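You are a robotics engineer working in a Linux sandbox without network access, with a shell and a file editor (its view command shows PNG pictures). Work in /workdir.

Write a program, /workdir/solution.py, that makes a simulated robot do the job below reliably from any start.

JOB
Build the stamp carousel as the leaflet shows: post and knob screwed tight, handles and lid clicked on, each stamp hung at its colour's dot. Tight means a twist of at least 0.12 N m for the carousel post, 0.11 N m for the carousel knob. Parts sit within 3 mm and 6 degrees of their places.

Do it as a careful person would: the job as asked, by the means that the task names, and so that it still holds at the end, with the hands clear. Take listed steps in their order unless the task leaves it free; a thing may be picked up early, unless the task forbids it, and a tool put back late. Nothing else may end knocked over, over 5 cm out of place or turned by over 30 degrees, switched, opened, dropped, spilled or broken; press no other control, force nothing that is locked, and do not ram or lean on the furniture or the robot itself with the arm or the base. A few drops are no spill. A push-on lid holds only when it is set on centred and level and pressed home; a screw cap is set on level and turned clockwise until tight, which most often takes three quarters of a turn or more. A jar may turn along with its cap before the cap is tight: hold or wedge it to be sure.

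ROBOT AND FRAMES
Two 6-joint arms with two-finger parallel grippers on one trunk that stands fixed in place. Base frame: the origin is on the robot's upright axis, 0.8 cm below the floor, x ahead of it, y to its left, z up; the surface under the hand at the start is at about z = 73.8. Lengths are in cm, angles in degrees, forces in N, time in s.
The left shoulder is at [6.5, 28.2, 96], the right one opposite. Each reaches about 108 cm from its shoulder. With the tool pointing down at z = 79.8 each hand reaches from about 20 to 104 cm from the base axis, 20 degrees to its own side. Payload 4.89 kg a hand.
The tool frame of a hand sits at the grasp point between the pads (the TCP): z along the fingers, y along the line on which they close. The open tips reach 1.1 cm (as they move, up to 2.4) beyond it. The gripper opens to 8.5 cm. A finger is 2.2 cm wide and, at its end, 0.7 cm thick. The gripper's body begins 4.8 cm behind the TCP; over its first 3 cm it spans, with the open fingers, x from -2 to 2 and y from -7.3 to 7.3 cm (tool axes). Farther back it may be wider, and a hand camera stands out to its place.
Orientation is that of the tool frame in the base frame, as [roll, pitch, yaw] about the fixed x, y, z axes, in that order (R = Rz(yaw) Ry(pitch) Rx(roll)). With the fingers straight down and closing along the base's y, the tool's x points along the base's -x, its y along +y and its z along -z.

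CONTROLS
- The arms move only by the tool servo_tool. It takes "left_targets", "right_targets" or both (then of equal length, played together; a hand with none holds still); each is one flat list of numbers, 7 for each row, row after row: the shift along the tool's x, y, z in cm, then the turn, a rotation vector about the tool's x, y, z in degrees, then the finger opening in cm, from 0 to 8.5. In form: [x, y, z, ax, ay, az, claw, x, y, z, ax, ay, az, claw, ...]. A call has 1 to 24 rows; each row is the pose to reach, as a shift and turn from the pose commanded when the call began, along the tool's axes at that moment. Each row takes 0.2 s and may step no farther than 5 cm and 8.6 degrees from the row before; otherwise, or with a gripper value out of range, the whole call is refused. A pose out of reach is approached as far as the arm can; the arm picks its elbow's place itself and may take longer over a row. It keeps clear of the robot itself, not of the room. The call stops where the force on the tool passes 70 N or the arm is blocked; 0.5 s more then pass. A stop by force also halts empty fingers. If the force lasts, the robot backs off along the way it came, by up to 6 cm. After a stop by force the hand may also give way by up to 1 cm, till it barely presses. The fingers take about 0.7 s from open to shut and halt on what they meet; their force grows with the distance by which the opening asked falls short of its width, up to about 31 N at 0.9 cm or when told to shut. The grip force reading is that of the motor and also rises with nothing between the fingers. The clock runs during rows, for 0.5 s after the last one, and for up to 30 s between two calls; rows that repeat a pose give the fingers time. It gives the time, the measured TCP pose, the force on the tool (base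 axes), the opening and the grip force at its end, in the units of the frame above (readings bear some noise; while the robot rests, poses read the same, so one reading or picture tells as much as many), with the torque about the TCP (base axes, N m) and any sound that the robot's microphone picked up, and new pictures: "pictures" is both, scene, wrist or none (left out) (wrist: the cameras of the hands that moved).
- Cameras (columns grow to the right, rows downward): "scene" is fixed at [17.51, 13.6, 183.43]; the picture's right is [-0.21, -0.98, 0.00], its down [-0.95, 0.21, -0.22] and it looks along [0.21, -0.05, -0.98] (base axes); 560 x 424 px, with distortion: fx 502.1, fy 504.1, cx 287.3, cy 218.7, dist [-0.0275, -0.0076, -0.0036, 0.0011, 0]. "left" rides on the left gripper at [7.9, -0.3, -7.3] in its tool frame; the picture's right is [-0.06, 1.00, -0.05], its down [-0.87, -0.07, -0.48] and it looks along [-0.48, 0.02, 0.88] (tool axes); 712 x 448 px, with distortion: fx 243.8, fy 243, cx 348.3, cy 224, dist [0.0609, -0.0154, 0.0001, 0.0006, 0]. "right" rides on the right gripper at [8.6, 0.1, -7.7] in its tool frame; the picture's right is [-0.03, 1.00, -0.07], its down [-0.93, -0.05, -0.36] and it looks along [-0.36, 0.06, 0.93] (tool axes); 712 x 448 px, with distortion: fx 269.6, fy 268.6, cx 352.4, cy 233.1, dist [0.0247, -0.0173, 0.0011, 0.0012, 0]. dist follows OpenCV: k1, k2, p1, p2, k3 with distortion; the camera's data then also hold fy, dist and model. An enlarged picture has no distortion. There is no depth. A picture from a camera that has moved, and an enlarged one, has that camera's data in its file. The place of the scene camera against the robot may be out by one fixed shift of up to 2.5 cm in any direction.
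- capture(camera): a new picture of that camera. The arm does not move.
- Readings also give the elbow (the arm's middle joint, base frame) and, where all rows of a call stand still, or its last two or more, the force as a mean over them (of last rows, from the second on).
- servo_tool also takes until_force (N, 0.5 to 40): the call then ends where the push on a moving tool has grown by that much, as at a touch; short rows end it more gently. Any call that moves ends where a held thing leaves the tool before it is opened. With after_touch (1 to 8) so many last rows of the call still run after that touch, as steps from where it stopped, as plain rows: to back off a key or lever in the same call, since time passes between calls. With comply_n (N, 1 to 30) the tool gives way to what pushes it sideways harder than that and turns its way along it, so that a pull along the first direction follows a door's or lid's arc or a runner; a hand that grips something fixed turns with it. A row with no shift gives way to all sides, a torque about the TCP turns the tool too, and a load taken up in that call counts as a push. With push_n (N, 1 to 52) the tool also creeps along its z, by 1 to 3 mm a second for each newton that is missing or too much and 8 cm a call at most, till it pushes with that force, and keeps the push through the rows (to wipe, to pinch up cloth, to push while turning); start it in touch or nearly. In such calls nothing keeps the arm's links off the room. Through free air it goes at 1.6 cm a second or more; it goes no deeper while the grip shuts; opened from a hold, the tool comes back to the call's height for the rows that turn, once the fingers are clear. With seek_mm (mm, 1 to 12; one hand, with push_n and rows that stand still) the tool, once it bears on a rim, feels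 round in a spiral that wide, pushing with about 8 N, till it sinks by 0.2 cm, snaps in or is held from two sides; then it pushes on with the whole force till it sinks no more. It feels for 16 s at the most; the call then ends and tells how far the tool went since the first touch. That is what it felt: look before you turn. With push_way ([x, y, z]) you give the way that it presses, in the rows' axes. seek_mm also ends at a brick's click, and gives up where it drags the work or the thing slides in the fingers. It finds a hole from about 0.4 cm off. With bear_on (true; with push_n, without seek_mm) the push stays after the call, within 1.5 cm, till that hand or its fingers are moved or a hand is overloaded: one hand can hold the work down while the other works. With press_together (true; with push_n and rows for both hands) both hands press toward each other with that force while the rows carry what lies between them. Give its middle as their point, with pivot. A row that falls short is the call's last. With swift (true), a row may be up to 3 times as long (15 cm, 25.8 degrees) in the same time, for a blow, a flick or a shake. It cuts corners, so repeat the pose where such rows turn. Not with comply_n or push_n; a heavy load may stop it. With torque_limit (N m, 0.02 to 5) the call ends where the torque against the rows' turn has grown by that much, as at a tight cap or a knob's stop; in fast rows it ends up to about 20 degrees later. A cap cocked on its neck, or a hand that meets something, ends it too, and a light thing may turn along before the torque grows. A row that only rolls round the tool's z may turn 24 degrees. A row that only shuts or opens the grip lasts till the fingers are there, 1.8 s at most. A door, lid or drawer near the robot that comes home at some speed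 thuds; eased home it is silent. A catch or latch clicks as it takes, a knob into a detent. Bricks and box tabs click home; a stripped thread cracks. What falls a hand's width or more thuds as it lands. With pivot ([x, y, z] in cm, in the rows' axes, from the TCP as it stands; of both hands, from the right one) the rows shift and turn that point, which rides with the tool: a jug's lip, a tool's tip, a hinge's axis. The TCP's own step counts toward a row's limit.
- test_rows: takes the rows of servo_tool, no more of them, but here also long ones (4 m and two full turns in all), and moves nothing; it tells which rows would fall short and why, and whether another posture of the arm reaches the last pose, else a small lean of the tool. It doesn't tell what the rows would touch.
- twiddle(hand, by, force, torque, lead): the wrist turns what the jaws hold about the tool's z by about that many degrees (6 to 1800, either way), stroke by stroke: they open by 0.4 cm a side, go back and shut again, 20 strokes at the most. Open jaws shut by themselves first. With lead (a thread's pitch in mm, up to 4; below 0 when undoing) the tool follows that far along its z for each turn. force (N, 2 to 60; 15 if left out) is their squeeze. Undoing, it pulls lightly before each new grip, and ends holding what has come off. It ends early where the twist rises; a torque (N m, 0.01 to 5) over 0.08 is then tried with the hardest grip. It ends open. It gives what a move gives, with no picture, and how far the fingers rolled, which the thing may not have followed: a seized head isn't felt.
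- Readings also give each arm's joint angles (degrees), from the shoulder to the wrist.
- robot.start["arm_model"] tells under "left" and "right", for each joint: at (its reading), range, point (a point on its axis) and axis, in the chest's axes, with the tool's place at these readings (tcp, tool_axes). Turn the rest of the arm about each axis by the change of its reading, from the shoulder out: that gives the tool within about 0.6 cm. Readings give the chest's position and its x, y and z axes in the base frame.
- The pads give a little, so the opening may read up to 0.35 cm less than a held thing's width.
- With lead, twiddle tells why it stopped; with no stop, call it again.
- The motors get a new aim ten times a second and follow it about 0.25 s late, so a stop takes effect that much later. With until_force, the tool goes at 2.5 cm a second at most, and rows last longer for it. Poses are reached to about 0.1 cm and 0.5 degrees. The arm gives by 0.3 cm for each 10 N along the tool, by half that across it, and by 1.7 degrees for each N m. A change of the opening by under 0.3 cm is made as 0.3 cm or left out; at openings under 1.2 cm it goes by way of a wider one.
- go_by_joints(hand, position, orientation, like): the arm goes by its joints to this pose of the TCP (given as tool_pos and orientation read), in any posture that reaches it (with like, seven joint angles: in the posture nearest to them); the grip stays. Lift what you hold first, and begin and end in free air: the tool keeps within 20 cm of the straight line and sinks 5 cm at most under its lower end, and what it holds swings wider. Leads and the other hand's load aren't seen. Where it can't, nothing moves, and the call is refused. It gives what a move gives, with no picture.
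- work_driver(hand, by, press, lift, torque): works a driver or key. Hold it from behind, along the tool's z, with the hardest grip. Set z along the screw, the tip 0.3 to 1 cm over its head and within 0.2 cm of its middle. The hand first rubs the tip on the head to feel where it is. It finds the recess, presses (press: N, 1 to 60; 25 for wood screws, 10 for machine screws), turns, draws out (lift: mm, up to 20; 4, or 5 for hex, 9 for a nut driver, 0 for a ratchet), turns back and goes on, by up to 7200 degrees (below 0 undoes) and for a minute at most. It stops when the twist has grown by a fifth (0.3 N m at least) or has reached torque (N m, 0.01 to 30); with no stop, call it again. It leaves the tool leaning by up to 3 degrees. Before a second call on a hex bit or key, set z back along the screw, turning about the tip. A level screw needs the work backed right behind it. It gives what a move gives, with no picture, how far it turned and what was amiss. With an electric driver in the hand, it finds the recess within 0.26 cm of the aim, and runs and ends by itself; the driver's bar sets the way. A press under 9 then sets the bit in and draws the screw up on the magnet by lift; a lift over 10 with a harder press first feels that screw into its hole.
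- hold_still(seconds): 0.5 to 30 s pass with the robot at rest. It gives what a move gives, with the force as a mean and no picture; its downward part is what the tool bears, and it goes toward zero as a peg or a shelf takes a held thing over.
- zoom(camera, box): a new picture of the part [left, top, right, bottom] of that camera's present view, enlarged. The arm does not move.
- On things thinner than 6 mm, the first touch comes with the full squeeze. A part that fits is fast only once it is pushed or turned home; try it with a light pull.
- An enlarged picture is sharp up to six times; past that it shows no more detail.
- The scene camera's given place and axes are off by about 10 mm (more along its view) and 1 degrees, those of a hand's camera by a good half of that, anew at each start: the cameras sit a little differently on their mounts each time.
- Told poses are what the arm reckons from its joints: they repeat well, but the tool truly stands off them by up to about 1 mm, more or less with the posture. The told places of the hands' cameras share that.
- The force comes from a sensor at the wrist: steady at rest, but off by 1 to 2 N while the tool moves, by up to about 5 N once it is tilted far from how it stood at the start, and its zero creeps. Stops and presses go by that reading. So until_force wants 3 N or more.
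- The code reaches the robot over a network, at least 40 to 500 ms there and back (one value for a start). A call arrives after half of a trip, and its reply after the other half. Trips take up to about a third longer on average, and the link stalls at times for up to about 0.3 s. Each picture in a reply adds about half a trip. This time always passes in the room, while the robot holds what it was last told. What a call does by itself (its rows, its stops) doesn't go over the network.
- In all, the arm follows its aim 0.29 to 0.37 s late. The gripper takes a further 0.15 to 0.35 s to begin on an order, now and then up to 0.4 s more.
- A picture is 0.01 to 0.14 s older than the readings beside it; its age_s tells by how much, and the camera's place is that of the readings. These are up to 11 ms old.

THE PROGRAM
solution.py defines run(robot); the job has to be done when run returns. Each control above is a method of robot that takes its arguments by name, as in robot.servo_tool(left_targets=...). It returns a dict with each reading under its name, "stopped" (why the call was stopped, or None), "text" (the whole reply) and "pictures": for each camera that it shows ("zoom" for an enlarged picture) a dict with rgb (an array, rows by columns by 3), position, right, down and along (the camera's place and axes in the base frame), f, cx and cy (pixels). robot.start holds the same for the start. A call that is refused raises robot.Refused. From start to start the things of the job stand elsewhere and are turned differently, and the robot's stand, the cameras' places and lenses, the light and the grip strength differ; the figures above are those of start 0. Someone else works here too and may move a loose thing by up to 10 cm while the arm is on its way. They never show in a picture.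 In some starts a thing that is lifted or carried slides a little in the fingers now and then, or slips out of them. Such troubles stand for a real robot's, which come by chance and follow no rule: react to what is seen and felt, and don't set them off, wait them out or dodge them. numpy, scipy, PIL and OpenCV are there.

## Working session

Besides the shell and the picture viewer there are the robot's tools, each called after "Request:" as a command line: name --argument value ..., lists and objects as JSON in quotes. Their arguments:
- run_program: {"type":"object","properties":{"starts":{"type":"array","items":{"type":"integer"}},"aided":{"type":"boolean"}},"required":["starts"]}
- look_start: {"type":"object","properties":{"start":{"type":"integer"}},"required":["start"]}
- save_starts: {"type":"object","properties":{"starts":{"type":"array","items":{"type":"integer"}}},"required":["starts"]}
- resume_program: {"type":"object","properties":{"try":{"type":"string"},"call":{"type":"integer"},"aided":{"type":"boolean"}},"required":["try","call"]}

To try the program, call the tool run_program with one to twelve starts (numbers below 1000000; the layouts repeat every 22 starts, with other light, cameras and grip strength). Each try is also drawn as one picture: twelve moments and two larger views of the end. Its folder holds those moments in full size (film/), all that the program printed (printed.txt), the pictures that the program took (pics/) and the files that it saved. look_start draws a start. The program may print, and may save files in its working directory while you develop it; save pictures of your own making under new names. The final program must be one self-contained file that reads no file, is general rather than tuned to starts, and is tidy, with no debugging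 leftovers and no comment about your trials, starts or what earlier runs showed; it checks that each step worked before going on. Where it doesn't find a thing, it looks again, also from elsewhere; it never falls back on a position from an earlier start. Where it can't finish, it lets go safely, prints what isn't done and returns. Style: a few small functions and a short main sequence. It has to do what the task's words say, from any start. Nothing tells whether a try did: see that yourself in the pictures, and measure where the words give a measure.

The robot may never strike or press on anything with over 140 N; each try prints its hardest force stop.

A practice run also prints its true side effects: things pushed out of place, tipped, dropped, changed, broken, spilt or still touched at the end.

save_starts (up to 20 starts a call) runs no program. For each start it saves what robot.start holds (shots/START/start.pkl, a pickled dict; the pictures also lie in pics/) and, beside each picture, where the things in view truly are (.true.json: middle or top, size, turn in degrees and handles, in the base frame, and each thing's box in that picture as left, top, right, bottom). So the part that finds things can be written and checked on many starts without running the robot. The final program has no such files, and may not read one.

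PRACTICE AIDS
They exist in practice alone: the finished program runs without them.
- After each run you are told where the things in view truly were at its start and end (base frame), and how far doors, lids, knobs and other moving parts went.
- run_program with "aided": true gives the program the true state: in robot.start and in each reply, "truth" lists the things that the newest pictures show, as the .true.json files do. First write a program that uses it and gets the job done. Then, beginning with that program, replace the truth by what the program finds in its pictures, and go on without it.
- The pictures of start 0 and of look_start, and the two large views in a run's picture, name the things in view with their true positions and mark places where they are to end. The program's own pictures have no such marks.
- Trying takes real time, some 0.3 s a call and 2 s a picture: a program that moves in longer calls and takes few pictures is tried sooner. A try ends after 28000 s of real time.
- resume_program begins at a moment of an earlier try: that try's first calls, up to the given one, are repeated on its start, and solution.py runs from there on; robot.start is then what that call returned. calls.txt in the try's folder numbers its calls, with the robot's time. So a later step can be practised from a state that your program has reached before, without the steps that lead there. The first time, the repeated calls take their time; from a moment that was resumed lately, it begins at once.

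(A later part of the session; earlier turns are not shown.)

View /workdir/tmp/a.png

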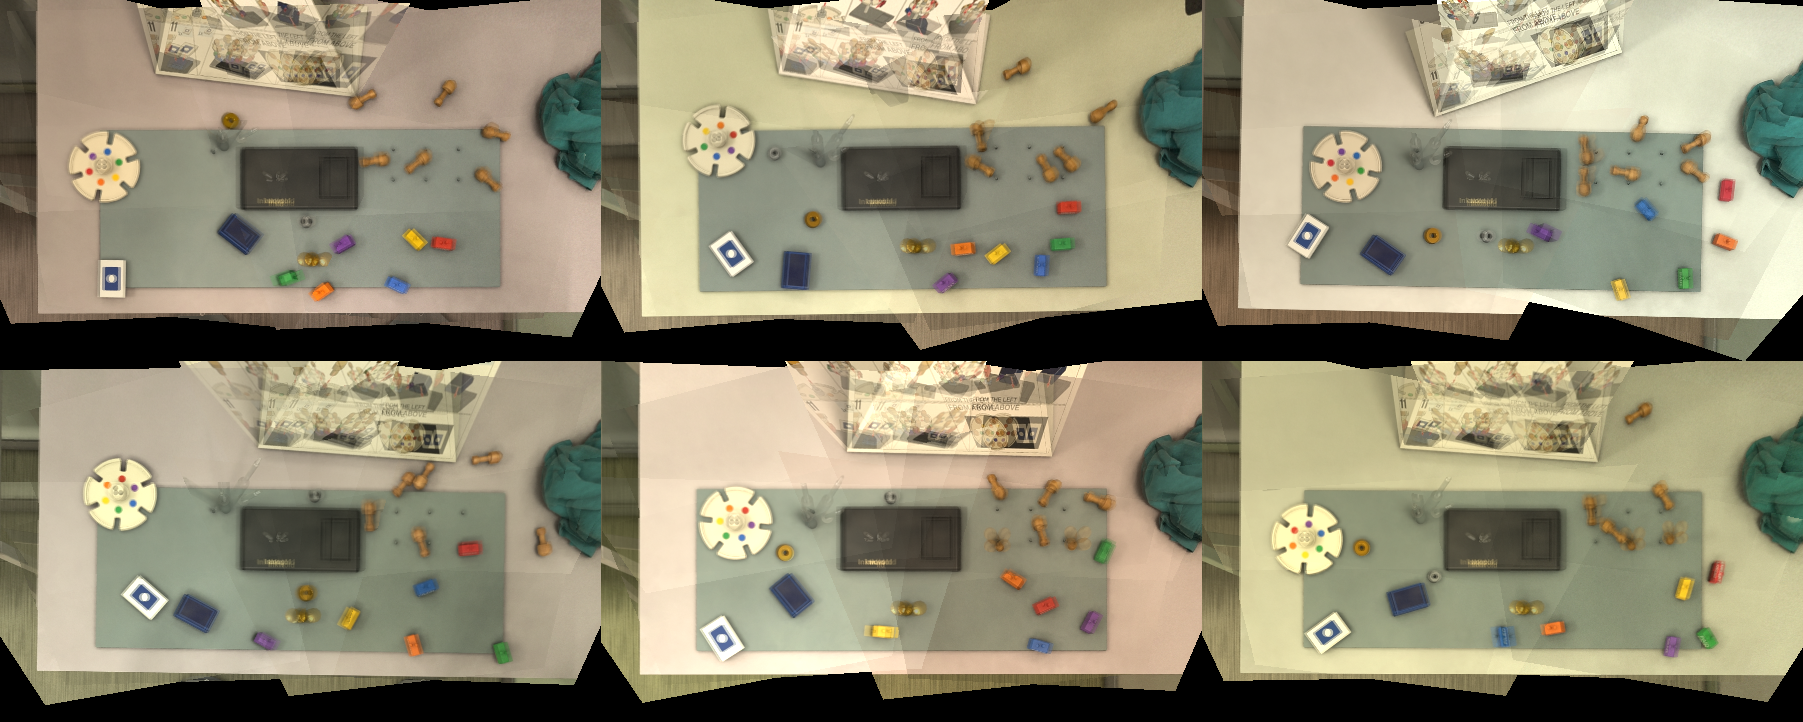

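```bash
cd /workdir && ls -la . src tmp runs | head -100 && cat src/a_geometry.py src/b_shapes.py
```

```text
.:
total 48
drwxr-xr-x  8 agent agent  4096 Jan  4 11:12 .
drwxr-xr-x 22 root  root   4096 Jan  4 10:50 ..
drwxr-xr-x  2 agent agent  4096 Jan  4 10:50 pics
drwxr-xr-x 22 agent agent  4096 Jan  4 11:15 runs
drwxr-xr-x 31 agent agent  4096 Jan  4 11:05 shots
-rw-r--r--  1 agent agent 10582 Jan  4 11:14 solution.py
drwxr-xr-x  2 agent agent  4096 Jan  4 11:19 src
drwxr-xr-x  3 agent agent  4096 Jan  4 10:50 start0
drwxr-xr-x  2 agent agent  4096 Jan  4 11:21 tmp

runs:
total 88
drwxr-xr-x 22 agent agent 4096 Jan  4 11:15 .
drwxr-xr-x  8 agent agent 4096 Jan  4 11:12 ..
drwxr-xr-x  3 agent agent 4096 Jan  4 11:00 002_start1
drwxr-xr-x  4 agent agent 4096 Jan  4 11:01 003_start5
drwxr-xr-x  4 agent agent 4096 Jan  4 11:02 004_start5
drwxr-xr-x  4 agent agent 4096 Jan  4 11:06 006_start5
drwxr-xr-x  4 agent agent 4096 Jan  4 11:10 007_start27
drwxr-xr-x  4 agent agent 4096 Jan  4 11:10 007_start5
drwxr-xr-x  4 agent agent 4096 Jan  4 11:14 008_start2
drwxr-xr-x  4 agent agent 4096 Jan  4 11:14 008_start5
drwxr-xr-x  4 agent agent 4096 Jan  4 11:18 009_start0
drwxr-xr-x  4 agent agent 4096 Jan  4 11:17 009_start1
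drwxr-xr-x  4 agent agent 4096 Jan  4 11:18 009_start10
drwxr-xr-x  4 agent agent 4096 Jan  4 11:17 009_start11
drwxr-xr-x  4 agent agent 4096 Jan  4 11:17 009_start2
drwxr-xr-x  4 agent agent 4096 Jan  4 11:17 009_start3
drwxr-xr-x  4 agent agent 4096 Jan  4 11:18 009_start4
drwxr-xr-x  4 agent agent 4096 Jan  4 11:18 009_start5
drwxr-xr-x  4 agent agent 4096 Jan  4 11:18 009_start6
drwxr-xr-x  4 agent agent 4096 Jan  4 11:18 009_start7
drwxr-xr-x  4 agent agent 4096 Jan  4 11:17 009_start8
drwxr-xr-x  4 agent agent 4096 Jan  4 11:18 009_start9

src:
total 16
drwxr-xr-x 2 agent agent 4096 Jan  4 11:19 .
drwxr-xr-x 8 agent agent 4096 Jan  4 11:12 ..
-rw-r--r-- 1 agent agent 1549 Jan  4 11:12 a_geometry.py
-rw-r--r-- 1 agent agent 3380 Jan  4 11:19 b_shapes.py

tmp:
total 9240
drwxr-xr-x 2 agent agent    4096 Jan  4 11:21 .
drwxr-xr-x 8 agent agent    4096 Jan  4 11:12 ..
-rw-r--r-- 1 agent agent 1749083 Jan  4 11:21 a.png
-rw-r--r-- 1 agent agent 1967627 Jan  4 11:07 b.png
-rw-r--r-- 1 agent agent    2631 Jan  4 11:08 base.py
-rw-r--r-- 1 agent agent    1962 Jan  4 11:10 cal.py
-rw-r--r-- 1 agent agent    2408 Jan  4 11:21 col.py
-rw-r--r-- 1 agent agent    2285 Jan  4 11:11 design.py
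-rw-r--r-- 1 agent agent    4721 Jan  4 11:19 dims.py
-rw-r--r-- 1 agent agent    2545 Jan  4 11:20 dims2.py
-rw-r--r-- 1 agent agent     895 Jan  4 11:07 discs.py
-rw-r--r-- 1 agent agent     635 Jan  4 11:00 lst.py
-rw-r--r-- 1 agent agent 2909595 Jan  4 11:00 m0.png
-rw-r--r-- 1 agent agent 2756734 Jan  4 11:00 m1.png
-rw-r--r-- 1 agent agent     556 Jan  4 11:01 mont.py
-rw-r--r-- 1 agent agent    9033 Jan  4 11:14 survey_tail.py
-rw-r--r-- 1 agent agent     753 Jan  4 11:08 t1.py
import itertools

import cv2
import numpy as np
from scipy import ndimage
from scipy.optimize import least_squares
from scipy.spatial.transform import Rotation

inv, norm = np.linalg.inv, np.linalg.norm
UP = np.array([0.0, 0.0, 1.0])


class Trouble(Exception):
    """A step did not work out."""


# ---------------------------------------------------------------- poses (4 x 4, cm and degrees)

def shift(x=0.0, y=0.0, z=0.0):
    pose = np.eye(4)
    pose[:3, 3] = x, y, z
    return pose


def turn(x=0.0, y=0.0, z=0.0):
    """The turn by a rotation vector."""
    pose = np.eye(4)
    pose[:3, :3] = cv2.Rodrigues(np.radians([x, y, z]).astype(float))[0]
    return pose


def turn_of(pose):
    return Rotation.from_matrix(pose[:3, :3]).as_rotvec(degrees=True)


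def apply(pose, points):
    return np.asarray(points) @ pose[:3, :3].T + pose[:3, 3]


def unit(vectors):
    return vectors / np.maximum(norm(vectors, axis=-1, keepdims=True), 1e-9)


def swing(start, end):
    """The shortest turn that takes one direction to another."""
    axis = np.cross(start, end)
    return turn(*unit(axis) * np.degrees(np.arctan2(norm(axis), np.dot(start, end))))


def heading(vector):
    return np.degrees(np.arctan2(vector[1], vector[0]))


def lattice(pose, half_x, half_y, step):
    """A grid of points in the xy plane of a pose."""
    x, y = (np.arange(-round(half / step), round(half / step) + 1) * step for half in (half_x, half_y))
    return apply(pose, np.stack(np.meshgrid(x, y, [0.0], indexing="ij"), -1)[:, :, 0])


DOWN = turn(y=180)


# ---------------------------------------------------------------- shapes

class Round:
    """A turned body about an upright axis: (radius, height) pairs from the bottom up."""

    def __init__(self, *profile, at=np.eye(4)):
        self.radii, self.heights = np.array(profile, float).T
        self.at = at

    def holds(self, points):
        x, y, z = np.moveaxis(apply(inv(self.at), points), -1, 0)
        return np.hypot(x, y) < np.interp(z, self.heights, self.radii, 0, 0) - 0.01

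    def edges(self, eye):
        """Points on the rims and on the flanks as seen from the eye, and the edges' directions."""
        eye = apply(inv(self.at), eye)
        lines = []
        for radius, height in zip(self.radii, self.heights):
            angle = np.linspace(0, 2 * np.pi, int(14.5 + 11 * radius), endpoint=False)
            cos, sin = np.cos(angle), np.sin(angle)
            lines.append(np.column_stack([radius * cos, radius * sin, 0 * cos + height, -sin, cos, 0 * cos]))
        for (r0, z0), (r1, z1) in itertools.pairwise(zip(self.radii, self.heights)):
            cos = (r0 + (r1 - r0) * (eye[2] - z0) / max(z1 - z0, 1e-6)) / max(norm(eye[:2]), 1e-6)
            if abs(cos) < 1:
                for angle in np.arctan2(eye[1], eye[0]) + np.arccos(cos) * np.array([-1, 1]):
                    way = np.array([np.cos(angle), np.sin(angle), 0])
                    lines.append(segment(r0 * way + z0 * UP, r1 * way + z1 * UP))
        return placed(self.at, lines)

    def skin(self):
        """Points on the surface."""
        rings = [ring for pair in itertools.pairwise(zip(self.radii, self.heights))
                 for ring in np.linspace(*pair, int(norm(np.subtract(*pair)) / 0.6) + 2)]
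        return apply(self.at, np.reshape([(r * np.cos(a), r * np.sin(a), z) for r, z in rings
                                          for a in np.linspace(0, 2 * np.pi, 4 * int(2 + 3 * r), False)], (-1, 3)))


class Box:
    """A box of a given length and width between two heights."""

    def __init__(self, length, width, bottom, top, at=np.eye(4)):
        self.half = np.array([length, width, top - bottom]) / 2
        self.at = at @ shift(z=(bottom + top) / 2)
        corners = np.unique(np.array(list(itertools.product((-1, 1), repeat=3))) * self.half + 0.0, axis=0)
        self.lines = [segment(a, b) for a, b in itertools.combinations(corners, 2) if np.sum(a != b) == 1]

    def distance(self, points):
        """How far outside the points are; negative inside."""
        beyond = np.abs(apply(inv(self.at), points)) - self.half
        return norm(np.maximum(beyond, 0), axis=-1) + np.minimum(beyond.max(-1), 0)

    def holds(self, points):
        return np.all(np.abs(apply(inv(self.at), points)) < self.half - 0.01, -1)

    def edges(self, eye):
        return placed(self.at, self.lines)

    def skin(self):
        steps = [np.linspace(-half, half, int(half / 0.35) + 2) for half in self.half]
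        return apply(self.at, np.stack(np.meshgrid(*steps), -1).reshape(-1, 3))


def segment(start, end):
    count = int(1 + 4.1 * norm(end - start) ** 0.8)
    points = start + np.outer((np.arange(count) + 0.5) / count, end - start)
    return np.hstack([points, np.tile(unit(end - start), (count, 1))])


def placed(pose, lines):
    lines = np.vstack(lines)
    return np.hstack([apply(pose, lines[:, :3]), lines[:, 3:] @ pose[:3, :3].T])
```

```bash
cd /workdir && cat tmp/survey_tail.py && cat tmp/dims.py
```

```text
class Picture:
    def __init__(self, shot, hand):
        self.rgb, self.f, self.centre = shot["rgb"].astype(np.float32), shot["f"], np.array([shot["cx"], shot["cy"]])
        self.hand, self.tool = hand, camera_pose(shot) @ inv(hand.told_mount)
    @property
    def pose(self):
        return self.tool @ self.hand.mount
    def project(self, points):
        local = apply(inv(self.pose), points)
        return self.centre + self.f * local[..., :2] / np.maximum(local[..., 2:], 1e-3)
    def sample(self, points):
        return cv2.remap(self.rgb, self.project(points).astype(np.float32), None, cv2.INTER_LINEAR, borderMode=cv2.BORDER_REPLICATE)

def camera_pose(shot):
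    pose = shift(*shot["position"])
    pose[:3, :3] = Rotation.from_matrix(np.column_stack([shot[k] for k in ("right", "down", "along")])).as_matrix()
    return pose

class Hand:
    def __init__(self, robot, side):
        self.robot, self.side, self.sign = robot, side, 1 if side == "left" else -1
        self.read(robot.start)
        self.claw = 8.5
        self.lens = robot.start["pictures"][side]
        self.mount = self.told_mount = inv(self.pose) @ camera_pose(self.lens)
        self.shoulder = np.add(robot.start["chest position"], robot.start["arm_model"][side]["point"][0])
        self.gaze = np.tan((0.64 - np.arcsin(self.mount[0, 2]) - np.arctan(self.lens['cy'] / self.lens['f'])) / 2)
    def read(self, reply):
        self.pose = shift(*reply[self.side + "_tool_pos"])
        self.pose[:3, :3] = Rotation.from_euler("xyz", reply[self.side + "_orientation"], degrees=True).as_matrix()
        self.reply = reply
    def joints(self, pose):
        wrist = apply(pose, [0, 0, -24.2]) - self.shoulder
        if norm(wrist[:2])<20: return None
        pan = heading(wrist) + self.sign * np.degrees(np.arcsin(13.35 / norm(wrist[:2])))
        pitch, lean, roll = Rotation.from_matrix((turn(z=-pan) @ pose @ DOWN)[:3, :3]).as_euler("YXZ", degrees=True)
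        x, _, z = apply(turn(z=-pan), wrist) - apply(turn(y=pitch), [10, 0, 0])
        reach = np.hypot(x, z)
        if not 20 < reach < 81 or abs(lean) > 60 or abs(roll) > 170: return None
        return pan, pitch, lean, roll
    def move(self, goal):
        while True:
            d = inv(self.pose) @ goal; v = np.r_[d[:3, 3], turn_of(d)]
            n = int(max(norm(v[:3]) / 4.8, norm(v[3:]) / 8.3)) + 1
            rows = [[*v * k / n, self.claw] for k in range(1, min(n, 22) + 1)]
            self.read(self.robot.servo_tool(**{self.side + "_targets": np.ravel(rows + rows[-1:] * 2).tolist()}))
            if n <= 22: return
    def photo(self, point, size):
        x, y, z = apply(inv(self.pose @ self.mount), point)
        full = np.array(self.lens["rgb"].shape[1::-1]) / 2
        half = full * np.clip(size * self.lens["f"] / z / 2 / full[1], 1 / 6, 1)
        middle = np.clip([self.lens["cx"] + self.lens["f"] * x / z, self.lens["cy"] + self.lens["f"] * y / z], half, 2 * full - half)
        box = np.round([*middle - half, *middle + half]).astype(int).tolist()
        return Picture(self.robot.zoom(camera=self.side, box=box)["pictures"]["zoom"], self)
    def viewpoint(self, point, eye, yaw=0, aside=0):
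        upright = turn(z=yaw) @ DOWN
        pose = swing(apply(upright, [-self.gaze, aside, 1]), point - eye) @ upright
        return shift(*eye) @ pose @ shift(*-self.mount[:3, 3])

def find_base(pic):
    grid = lattice(shift(65, 10, 75), 45, 55, 0.2)
    im = pic.sample(grid); grey = cv2.medianBlur(im.max(-1), 5)
    found = []
    for level in np.geomspace(15, 120, 25):
        m = cv2.morphologyEx((grey < level).astype(np.uint8), cv2.MORPH_CLOSE, np.ones((3, 3)))
        for c in cv2.findContours(m, cv2.RETR_LIST, cv2.CHAIN_APPROX_SIMPLE)[0]:
            (col, row), (a, b), ang = cv2.minAreaRect(c)
            if abs(max(a, b) * .2 - 24) < 3 and abs(min(a, b) * .2 - 13) < 2.2:
                found.append((cv2.contourArea(c) / a / b, row, col, -ang + (90 if b > a else 0)))
    fill, row, col, yaw = max(found)
    print('base', len(found), fill, grid[int(row), int(col)], yaw)
    return shift(*grid[int(row), int(col)]) @ turn(z=(yaw + 90) % 180 - 90)

def gold(pic, grid):
    return cv2.morphologyEx(cv2.GaussianBlur(pic.sample(grid) @ np.float32([1, .5, -1]), (0, 0), 1), cv2.MORPH_TOPHAT, np.ones((13, 13)))

def calibrate(hand, logo):
    rng = np.random.default_rng(0)
    out = heading(logo[:3, 3] - hand.shoulder)
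    hand.move(hand.viewpoint(logo[:3, 3], logo[:3, 3] + apply(turn(z=out), [-14, 0, 26]), out))
    pics = [hand.photo(logo[:3, 3], 12)]
    grid = lattice(logo, 3, 5, .04)
    g = gold(pics[0], grid)
    logo = logo.copy(); logo[:3, 3] = grid[np.unravel_index(cv2.blur(g, (130, 20)).argmax(), g.shape)]
    spots = [pics[0].project(logo[:3, 3])]
    def match(pic):
        ray = pics[0].pose[:3, :3] @ [*(spots[0] - pics[0].centre) / pics[0].f, 1]
        eye = pics[0].pose[:3, 3]
        anchor = logo.copy(); anchor[:3, 3] = eye + ray * (logo[2, 3] - eye[2]) / ray[2]
        s = cv2.matchTemplate(gold(pic, lattice(logo, 3.8, 6, .04)), gold(pics[0], lattice(anchor, .8, 3, .04)), cv2.TM_CCOEFF_NORMED)
        i, j = np.add(np.unravel_index(s[1:-1, 1:-1].argmax(), s[1:-1, 1:-1].shape), 1)
        sub = [(a - c) / (2 * (a - 2 * b + c)) for a, b, c in (s[i - 1:i + 2, j], s[i, j - 1:j + 2])]
        return pic.project(apply(logo, [*(np.add([i, j], sub) - 75) * .04, 0]))
    def solve():
        p0 = logo[:3, 3].copy()
        def res(x):
            hand.mount = hand.told_mount @ shift(*x[:3]) @ turn(*x[3:6])
            logo[:3, 3] = p0 + x[6:]
            return np.concatenate([(p.project(logo[:3, 3]) - s) * norm(logo[:3, 3] - p.pose[:3, 3]) / p.f / .02 for p, s in zip(pics, spots)] + [x[:6] / .4, x[6:] / 1.5])
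        r = least_squares(res, np.zeros(9)); r = least_squares(res, r.x, loss='soft_l1'); res(r.x); return r
    for yaw in [-70] * 5 + [0] * 2 + [70] * 6:
        for _ in range(300):
            d = rng.choice([22, 22, 22, 42])
            eye = logo[:3, 3] + apply(turn(z=rng.uniform(0, 360)) @ turn(y=rng.uniform(25, 40)), [0, 0, d + rng.uniform(0, 5)])
            pose = hand.viewpoint(logo[:3, 3], eye, out + yaw, rng.choice([-.6, .6]))
            if hand.joints(pose) and pose[2, 3] > logo[2, 3] + 14 and pose[2, 2] < -.72 and max(pose[0,3],eye[0],apply(pose,[0,0,-20])[0]-8)<logo[0,3]+14: break
        else: print('no view')
        hand.move(pose)
        pics.append(hand.photo(logo[:3, 3], 10)); spots.append(match(pics[-1])); solve()
    spots[1:] = [match(p) for p in pics[1:]]
    r = solve()
    print(hand.side, r.x[:6].round(2), logo[:3, 3].round(3), 'rms mm %.3f max %.3f' % (r.fun[:-9].std() * .2, abs(r.fun[:-9]).max() * .2))
    return logo, pics

def run(robot):
    import pickle
    L, R = Hand(robot, 'left'), Hand(robot, 'right')
    park = lambda h: h.move(shift(45, 48 * h.sign, 112) @ DOWN)
    R.move(shift(z=112 - R.pose[2, 3]) @ R.pose); park(R)
    L.move(L.viewpoint(np.array([67, 10, 75]), np.array([42, 18, 128])))
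    first = L.photo([65, 10, 75], 60)
    base = find_base(first)
    logo = base @ shift(-4.4, 4.7)
    D = lambda p: dict(rgb=p.rgb.astype(np.uint8), f=p.f, centre=p.centre, pose=p.pose, tool=p.tool, side=p.hand.side)
    out = dict(base=base, survey=[], cal=[], leaf=[], logo=[])
    for h in (L, R):
        logo, pics = calibrate(h, logo); out['cal'] += [D(p) for p in pics[:4]]; out['logo'].append(logo)
        b = logo @ shift(4.4, -4.7, -1.3)
        for (eu, ev), (tu, tv) in [((-24, 12), (-12, 26)), ((-4, 12), (10, 26)), ((-4, 36), (10, 26)), ((-24, 36), (-12, 26))]:
            t = apply(b, [tu, tv * h.sign, 0]); h.move(h.viewpoint(t, apply(b, [eu, ev * h.sign, 45])))
            out['survey'].append(D(h.photo(t, 38)))
        t = apply(b, [26, 0, 11]); h.move(h.viewpoint(t, apply(b, [-8, 10 * h.sign, 42])))
        out['leaf'].append(D(h.photo(t, 32)))
        for t in robot.start['truth']:
            c=np.array(t['centre']); size=max(t['size'])*1.15+2.5
            if ('stamp' in t['name'])==(h is L) or (t['name'][:4] in ('yell','blue','purp') and not t['tilt']): continue
            o=heading(c-h.shoulder); ps=[]
            for az in (-60,60):
                for k in range(8):
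                    a=az*(1-k/10)
                    pose=h.viewpoint(c,c+apply(turn(z=o+a)@turn(y=-25-3*k),[0,0,25+k]),o)
                    if h.joints(pose): break
                h.move(pose); ps.append(D(h.photo(c,size)))
            out.setdefault('close',[]).append((t,ps))
        if h is L:
          for name,c,size in (('stud',apply(logo,[4.6,0,.5]),5),('frame',apply(logo,[4.6,-12,0]),11),('base',apply(logo,[4.6,-4.7,0]),18)):
            ps=[]; o=heading(c-h.shoulder)
            for az in (-60,60):
                h.move(h.viewpoint(c,c+apply(turn(z=o+az)@turn(y=-25),[0,0,25]),0)); ps.append(D(h.photo(c,size)))
            out['close'].append((dict(name=name,centre=c),ps))
        park(h)
    out['first'] = D(first); out['truth']=robot.start['truth']
    pickle.dump(out, open('survey.pkl', 'wb'))
import pickle,sys
exec(open('src/a_geometry.py').read()+open('src/b_shapes.py').read())
class Pic:
    def __init__(s,d):
        s.__dict__.update(d); s.log=cv2.GaussianBlur(np.log(s.rgb.astype(np.float32)+25),(0,0),1.0)
    def project(s,P):
        l=apply(inv(s.pose),P); return s.centre+s.f*l[...,:2]/l[...,2:]
def visible(sol,E,eye):
    ray=E[:,None,:3]+unit(eye-E[:,:3])[:,None]*np.geomspace(.06,12,30)[:,None]
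    return ~np.any([b.holds(ray).any(1) for b in sol],0)
def offsets(pic,uv,n,rng):
    t=np.arange(-int(rng)-2,int(rng)+3); tang=n[:,::-1]*[1,-1]
    prof=sum(cv2.remap(pic.log,(uv[:,None]+k*tang[:,None]+t[:,None]*n[:,None]).astype(np.float32),None,cv2.INTER_LINEAR,borderMode=cv2.BORDER_REPLICATE) for k in (-2,0,2))/3
    g=norm(prof[:,2:]-prof[:,:-2],axis=-1); t=t[2:-2]
    a,b,c=g[:,:-2],g[:,1:-1],g[:,2:]
    k=np.argmax(((b>=a)&(b>=c))*b/(b+.15)*np.exp(-(t/rng)**2),1); i=np.arange(len(k)); a,b,c=a[i,k],b[i,k],c[i,k]
    return t[k]+np.clip((a-c)/(2*(a-2*b+c)-1e-9),-.5,.5), b*b/(b*b+.06**2)
def fit(build,d0,pose,pics,s,free=True,sched=(.3,.3,.2,.2,.12,.12,.08,.08,.05,.05,.05),tilt=.01,fs=False):
    d=np.array(d0,float); nd=len(d)
    for it,reach in enumerate(sched):
        A=[];B=[];W=[]
        for pic in pics:
            M=lambda x:pose@shift(*x[:3])@turn(*x[3:6])@np.diag([s+x[6]]*3+[1])
            eye=apply(inv(M(np.zeros(7))),pic.pose[:3,3]); sol=build(*d); E=np.vstack([b.edges(eye) for b in sol]); v=visible(sol,E,eye)
            pr=lambda x,E:pic.project(apply(M(x),E[v,:3])); z=np.zeros(7)
            uv=pr(z,E); n=unit(pr(z,E[:,:3]+.01*E[:,3:])-uv)[:,::-1]*[1,-1]
            px=pic.f/norm(eye)/s
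            o,w=offsets(pic,uv,n,max(2,reach*px)); w=w*np.all((uv>3)&(uv<[708,444]),1)
            J=[((pr(1e-3*e,E)-uv)*n).sum(1)*1e3 for e in np.eye(7)]
            for e in np.eye(nd):
                E2=np.vstack([b.edges(eye) for b in build(*(d+1e-5*e))]) if free and it>3 else E
                J.append(((pr(z,E2 if len(E2)==len(E) else E)-uv)*n).sum(1)*1e5)
            A.append(np.array(J).T/px);B.append(o/px);W.append(w); pic.draw=(uv,uv+o[:,None]*n,w)
        A,B,W=np.vstack(A),np.concatenate(B),np.concatenate(W); x=np.zeros(7+nd)
        pri=np.r_[1,1,1,tilt,tilt,20,.03 if fs and it>2 else 1e-6,[.05]*nd]
        for _ in range(5):
            w=W/(1+((B-A@x)/(reach/4))**2); x=np.linalg.solve(A.T@(A*w[:,None])+np.diag(.03/pri)**2,A.T@(w*B))
        pose=pose@shift(*x[:3])@turn(*x[3:6]); s+=x[6]; d=d+x[7:]
    return pose,s,d,np.mean(W*(abs(B)<.03))
def draw(pic):
    im=np.ascontiguousarray(np.clip(pic.rgb[...,::-1]*1.5,0,255).astype(np.uint8))
    for a,b,w in zip(*pic.draw): cv2.circle(im,tuple(np.int32(a*16)),20,(0,255,0) if w>.4 else (0,0,255),-1,cv2.LINE_AA,4)
    return im[:448,106:606]
SH={
'slotted disc':(lambda t,rt,ri,hr,hh,b,dr,dp,sw,s0:[Round((7,0),(7,rt)),Round((ri,rt)),Round((hr,t),(hr,hh)),Round((b,hh))][1:]+[Round((7,0),(7,t-.02)),Round((7,rt))]+[Round((dr,t),at=turn(z=a)@shift(dp)) for a in range(0,360,60)]+[Box(6.5-s0,sw,t,t,at=turn(z=a)@shift(3.25+s0/2)) for a in range(0,360,60)],[.5,.7,6.45,1.4,1.9,.47,.65,3.1,1.15,4.7]),
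'brass bearing':(lambda r,h,b:[Round((r,0),(r,h)),Round((b,h))],[1.4,.9,.5]),
'grey collar':(lambda r,h,b:[Round((r,0),(r,h)),Round((b,h))],[1.05,.9,.5]),
'carousel post':(lambda r,h,r2,h2,r3,h3:[Round((r,0),(r,h),(r2,h),(r2,h2),(r3,h2),(r3,h3))],[.8,6.2,.4,10,.25,11.2]),
'carousel knob':(lambda r,h,r2,h2,h3:[Round((r,0),(r,h),(r2,h2),(r2,h3))],[.9,1.2,1.38,1.45,2.45]),
'small ink pad':(lambda a,b,h,a2,b2,h2,a3,b3:[Box(a,b,0,h),Box(a2,b2,h,h2),Box(a3,b3,h2,h2)],[4.8,7.2,1.1,4.45,6.85,1.8,3.85,6.2]),
'block':(lambda a,b,h0,h,r,h2,r3,h3:[Box(a,b,h0,h),Round((r,h),(r,h2),(r3,h3))],[3.85,2,.28,1.72,.3,2.25,.22,2.35]),
}
if __name__=='__main__':
  R={};ims={}
  for i in (5,2,9,4,7,10):
    D=pickle.load(open(f'runs/009_start{i}/survey.pkl','rb')); s=[t for t in D['truth'] if t['name']=='slotted disc'][0]['size'][1]/14
    for t,ps in sorted(D['close'],key=lambda c:c[0]['name']!='slotted disc'):
        nm='block' if 'block' in t['name'] else t['name']
        if nm not in SH or t['tilt']: continue
        pics=[Pic(p) for p in ps]; p0=shift(*t['centre'][:2],t['foot_top_z'][0])@turn(z=t['yaw'])
        pose,s,d,q=fit(*SH[nm],p0,pics,s,fs=nm=='slotted disc')
        R.setdefault(nm,[]).append(np.r_[d,s,pose[:3,3]-p0[:3,3],pose[2,3]-D['logo'][0][2,3],q]); ims.setdefault(nm,draw(pics[0]))
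  np.set_printoptions(suppress=True,linewidth=200,precision=3)
  for k,v in R.items(): print(k,np.median(v,0),'\n   sd',np.std(v,0))
  print([v[-6].round(4) for v in R['slotted disc']])
  I=list(ims.values()); I+=[0*I[0]]
  cv2.imwrite('tmp/a.png',np.vstack([np.hstack(I[:4]),np.hstack(I[4:8])]))
```

View /workdir/start0/pics/000_scene.png

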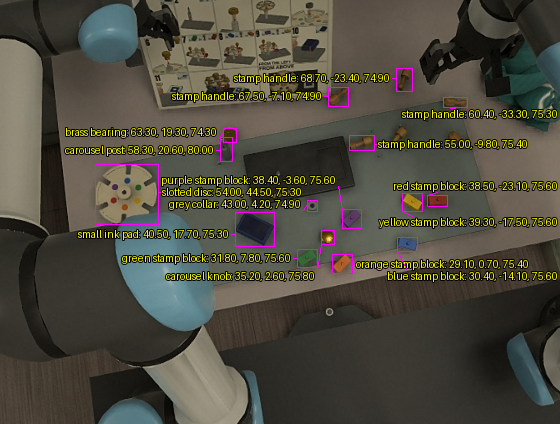

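```bash
cd /workdir && cat tmp/lst.py tmp/mont.py tmp/col.py && python3 tmp/lst.py 5 2 && ls runs/009_start5 runs/009_start5/pics | head -30 && cat shots/5/pics/000_scene.true.json | head -c 1500
```

```text
import json,sys,pickle
for i in map(int,sys.argv[1:]):
    T={}
    for c in ('scene','left','right'):
        for t in json.load(open(f'shots/{i}/pics/000_{c}.true.json'))['things']:
            T[(t['name'],tuple(t['centre']))]=t
    s=pickle.load(open(f'shots/{i}/start.pkl','rb'))
    print('==',i,s['pictures']['scene']['position'],s['pictures']['scene']['f'],s['pictures']['left']['f'],s['pictures']['right']['f'])
    print(' | '.join(f"{k[0].replace('stamp ','').replace('carousel ','').replace(' block','')} {k[1][0]:.0f},{k[1][1]:.0f},{k[1][2]:.1f}"+(f" t{t['tilt']}" if t.get('tilt') else '') for k,t in sorted(T.items())))
import sys
from PIL import Image, ImageDraw
# usage: mont.py out cols scale files...
out,cols,sc=sys.argv[1],int(sys.argv[2]),float(sys.argv[3]); fs=sys.argv[4:]
ims=[Image.open(f).convert('RGB') for f in fs]
ims=[i.resize((int(i.width*sc),int(i.height*sc)),Image.LANCZOS) for i in ims]
w=max(i.width for i in ims);h=max(i.height for i in ims)
M=Image.new('RGB',(w*cols,h*((len(ims)+cols-1)//cols)))
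for k,i in enumerate(ims):
    ImageDraw.Draw(i).text((2,2),fs[k].split('/')[-1][:-4],fill=(255,255,0))
    M.paste(i,((k%cols)*w,(k//cols)*h))
M.save(out)
import sys; sys.path.insert(0,'tmp')
from dims import *
np.set_printoptions(suppress=True,linewidth=200,precision=2)
def col(pics,P):
    o=[]
    for p in pics:
        uv=p.project(P)
        if np.all((uv>2)&(uv<[709,445])): o.append(np.median(cv2.remap(p.rgb,uv.reshape(1,-1,2).astype(np.float32),None,1)[0],0))
    return np.log(np.array(o)+6.) if o else None
R={};O=[]
for i in range(12):
    D=pickle.load(open(f'runs/009_start{i}/survey.pkl','rb')); L=D['logo'][0]; b=L@shift(4.73,-4.77,-1.35)
    for k in (0,1):
        pics=[Pic(p) for p in D['survey'][4*k:4*k+4]]; sg=1-2*k
        mat=col(pics,lattice(b@shift(-10,20*sg),3,8,.5)); base=col(pics,lattice(b@shift(0,7*sg,1.35),3,3,.5))
        lf=D['leaf'][k]['rgb'][120:330,250:460].reshape(-1,3); paper=np.log(np.median(lf[lf.sum(1)>np.percentile(lf.sum(1),65)],0)+6.)
        refs=dict(none=np.zeros(3)+np.log(100),mat=np.median(mat,0),base=np.median(base,0),paper=paper)
        items=[('mat',mat)]
        for t in D['truth']:
            n=t['name']; r={'bearing':1,'collar':.8,'block':.6,'pad':1,'knob':.9,'handle':.2,'disc':4.3,'post':.7}[n.split()[-1]]
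            z=t['centre'][2]+{'bearing':.45,'collar':.45,'block':.5,'pad':.9,'knob':1.2,'handle':0,'disc':-.4,'post':-2}[n.split()[-1]]
            items.append((n,col(pics,np.array([[t['centre'][0]+r*np.cos(a),t['centre'][1]+r*np.sin(a),z] for a in range(12)]))))
        for n,c in items:
            if c is not None:
                for rn,rv in refs.items(): R.setdefault(n,{}).setdefault(rn,[]).extend((c-rv)@np.array([[1,-1,0],[0,-1,1],[0,1,0]]).T)
    if i in (0,3,7,8,9,10):
        g=lattice(b,36,60,.2); st=[]
        for p in D['survey']:
            p=Pic(p); uv=p.project(g).astype(np.float32); im=cv2.remap(p.rgb.astype(np.float32),uv,None,1,borderValue=(np.nan,)*3); st.append(im)
        O.append(np.nan_to_num(np.nanmean(st,0))[::-1,::-1])
for n,v in R.items(): print(n[:14].ljust(14),'  '.join(f'{rn} {np.mean(a,0)}{np.std(a,0)}' for rn,a in v.items() if rn!='none'),np.std(v['none'],0))
cv2.imwrite('tmp/a.png',np.clip(np.vstack([np.hstack(O[:3]),np.hstack(O[3:])])[...,::-1]*1.3,0,255))
for i,uv in ((0,(330,335)),(4,(200,356)),(5,(200,378)),(0,(90,378))):
    p=pickle.load(open(f'shots/{i}/start.pkl','rb'))['pictures']['scene']; r=p['along']+p['right']*(uv[0]-p['cx'])/p['f']+p['down']*(uv[1]-p['cy'])/p['f']; print(p['position']+r*(79.7-p['position'][2])/r[2])
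== 5 [ 16.45  -7.47 179.65] 481.7 311.0 249.6
blue 43,-10,75.2 | brass bearing 47,29,74.5 | knob 48,8,75.4 | post 66,29,79.6 | green 54,-16,75.2 | grey collar 52,12,74.5 | orange 42,-2,75.2 | purple 41,-27,75.2 | red 50,-7,75.2 | slotted disc 59,48,75.0 | small ink pad 58,36,74.9 | handle 64,-9,75.1 t85 | handle 67,-15,75.1 t85 | handle 73,-6,74.9 t75 | handle 79,-21,74.5 t84 | yellow 54,-31,74.7
== 2 [ 51.18  41.77 213.93] 601.6 217.9 274.7
blue 74,2,74.3 | brass bearing 77,24,73.6 | knob 75,19,74.5 | post 92,37,78.8 | green 69,-21,74.1 t11 | grey collar 88,36,73.6 | orange 75,-24,73.8 | purple 76,-5,74.3 | red 66,14,74.3 | slotted disc 97,57,74.1 | small ink pad 81,37,74.0 | handle 85,-1,75.8 | handle 88,-25,73.6 t84 | handle 96,-2,73.8 t93 | handle 104,-6,73.6 t85 | yellow 65,5,74.3
runs/009_start5:
calls.txt
film
film.png
pics
printed.txt
solution.py
survey.pkl

runs/009_start5/pics:
000_left.json
000_left.png
000_right.json
000_right.png
000_scene.json
000_scene.png
005_zoom.json
005_zoom.png
007_zoom.json
007_zoom.png
010_zoom.json
010_zoom.png
012_zoom.json
012_zoom.png
015_zoom.json
015_zoom.png
017_zoom.json
017_zoom.png
019_zoom.json
019_zoom.png
{"time_s": 0.0, "things": [{"name": "brass bearing", "centre": [47.2, 29.3, 74.5], "size": [3.0, 2.9, 0.9], "yaw": 74.0, "tilt": 0, "foot_top_z": [74.0, 75.0], "box": [164, 219, 177, 233]}, {"name": "slotted disc", "centre": [59.4, 47.9, 75.0], "size": [14.0, 14.1, 1.9], "yaw": -134.0, "tilt": 0, "foot_top_z": [74.0, 75.9], "box": [84, 154, 133, 191]}, {"name": "grey collar", "centre": [51.7, 11.8, 74.5], "size": [2.3, 2.1, 0.9], "yaw": -33.0, "tilt": 0, "foot_top_z": [74.0, 74.9], "box": [243, 218, 253, 229]}, {"name": "red stamp block", "centre": [49.7, -6.7, 75.2], "size": [3.9, 2.1, 2.4], "yaw": -9.0, "tilt": 0, "foot_top_z":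 [74.0, 76.4], "box": [318, 238, 332, 257]}, {"name": "orange stamp block", "centre": [42.5, -1.7, 75.2], "size": [3.9, 2.1, 2.4], "yaw": -133.0, "tilt": 0, "foot_top_z": [74.0, 76.4], "box": [288, 262, 305, 283]}, {"name": "yellow stamp block", "centre": [53.8, -31.2, 74.7], "size": [3.9, 2.1, 2.4], "yaw": 89.0, "tilt": 0, "foot_top_z": [73.5, 75.8], "box": [423, 247, 443, 261]}, {"name": "green stamp block", "centre": [53.5, -15.8, 75.2], "size": [3.9, 2.1, 2.4], "yaw": -119.0, "tilt": 0, "foot_top_z": [74.0, 76.4], "box": [357, 231, 377, 250]}, {"name": "blue stamp block", "centre": [43.1, -10.0, 75.2], "size": [3.9, 2.1, 2.4], "yaw": 84.0, "tilt": 0, "foot_top_z": [74.0, 76.4], "box": [324, 271, 344, 286]}, {"name": "purple stamp block", "centre": [41.4, -26.9, 75.2], "size": [3.9, 2.1, 2.4], "yaw": -177.0, "tilt": 0, "foot_top_z": [74.0, 76.4], "
```

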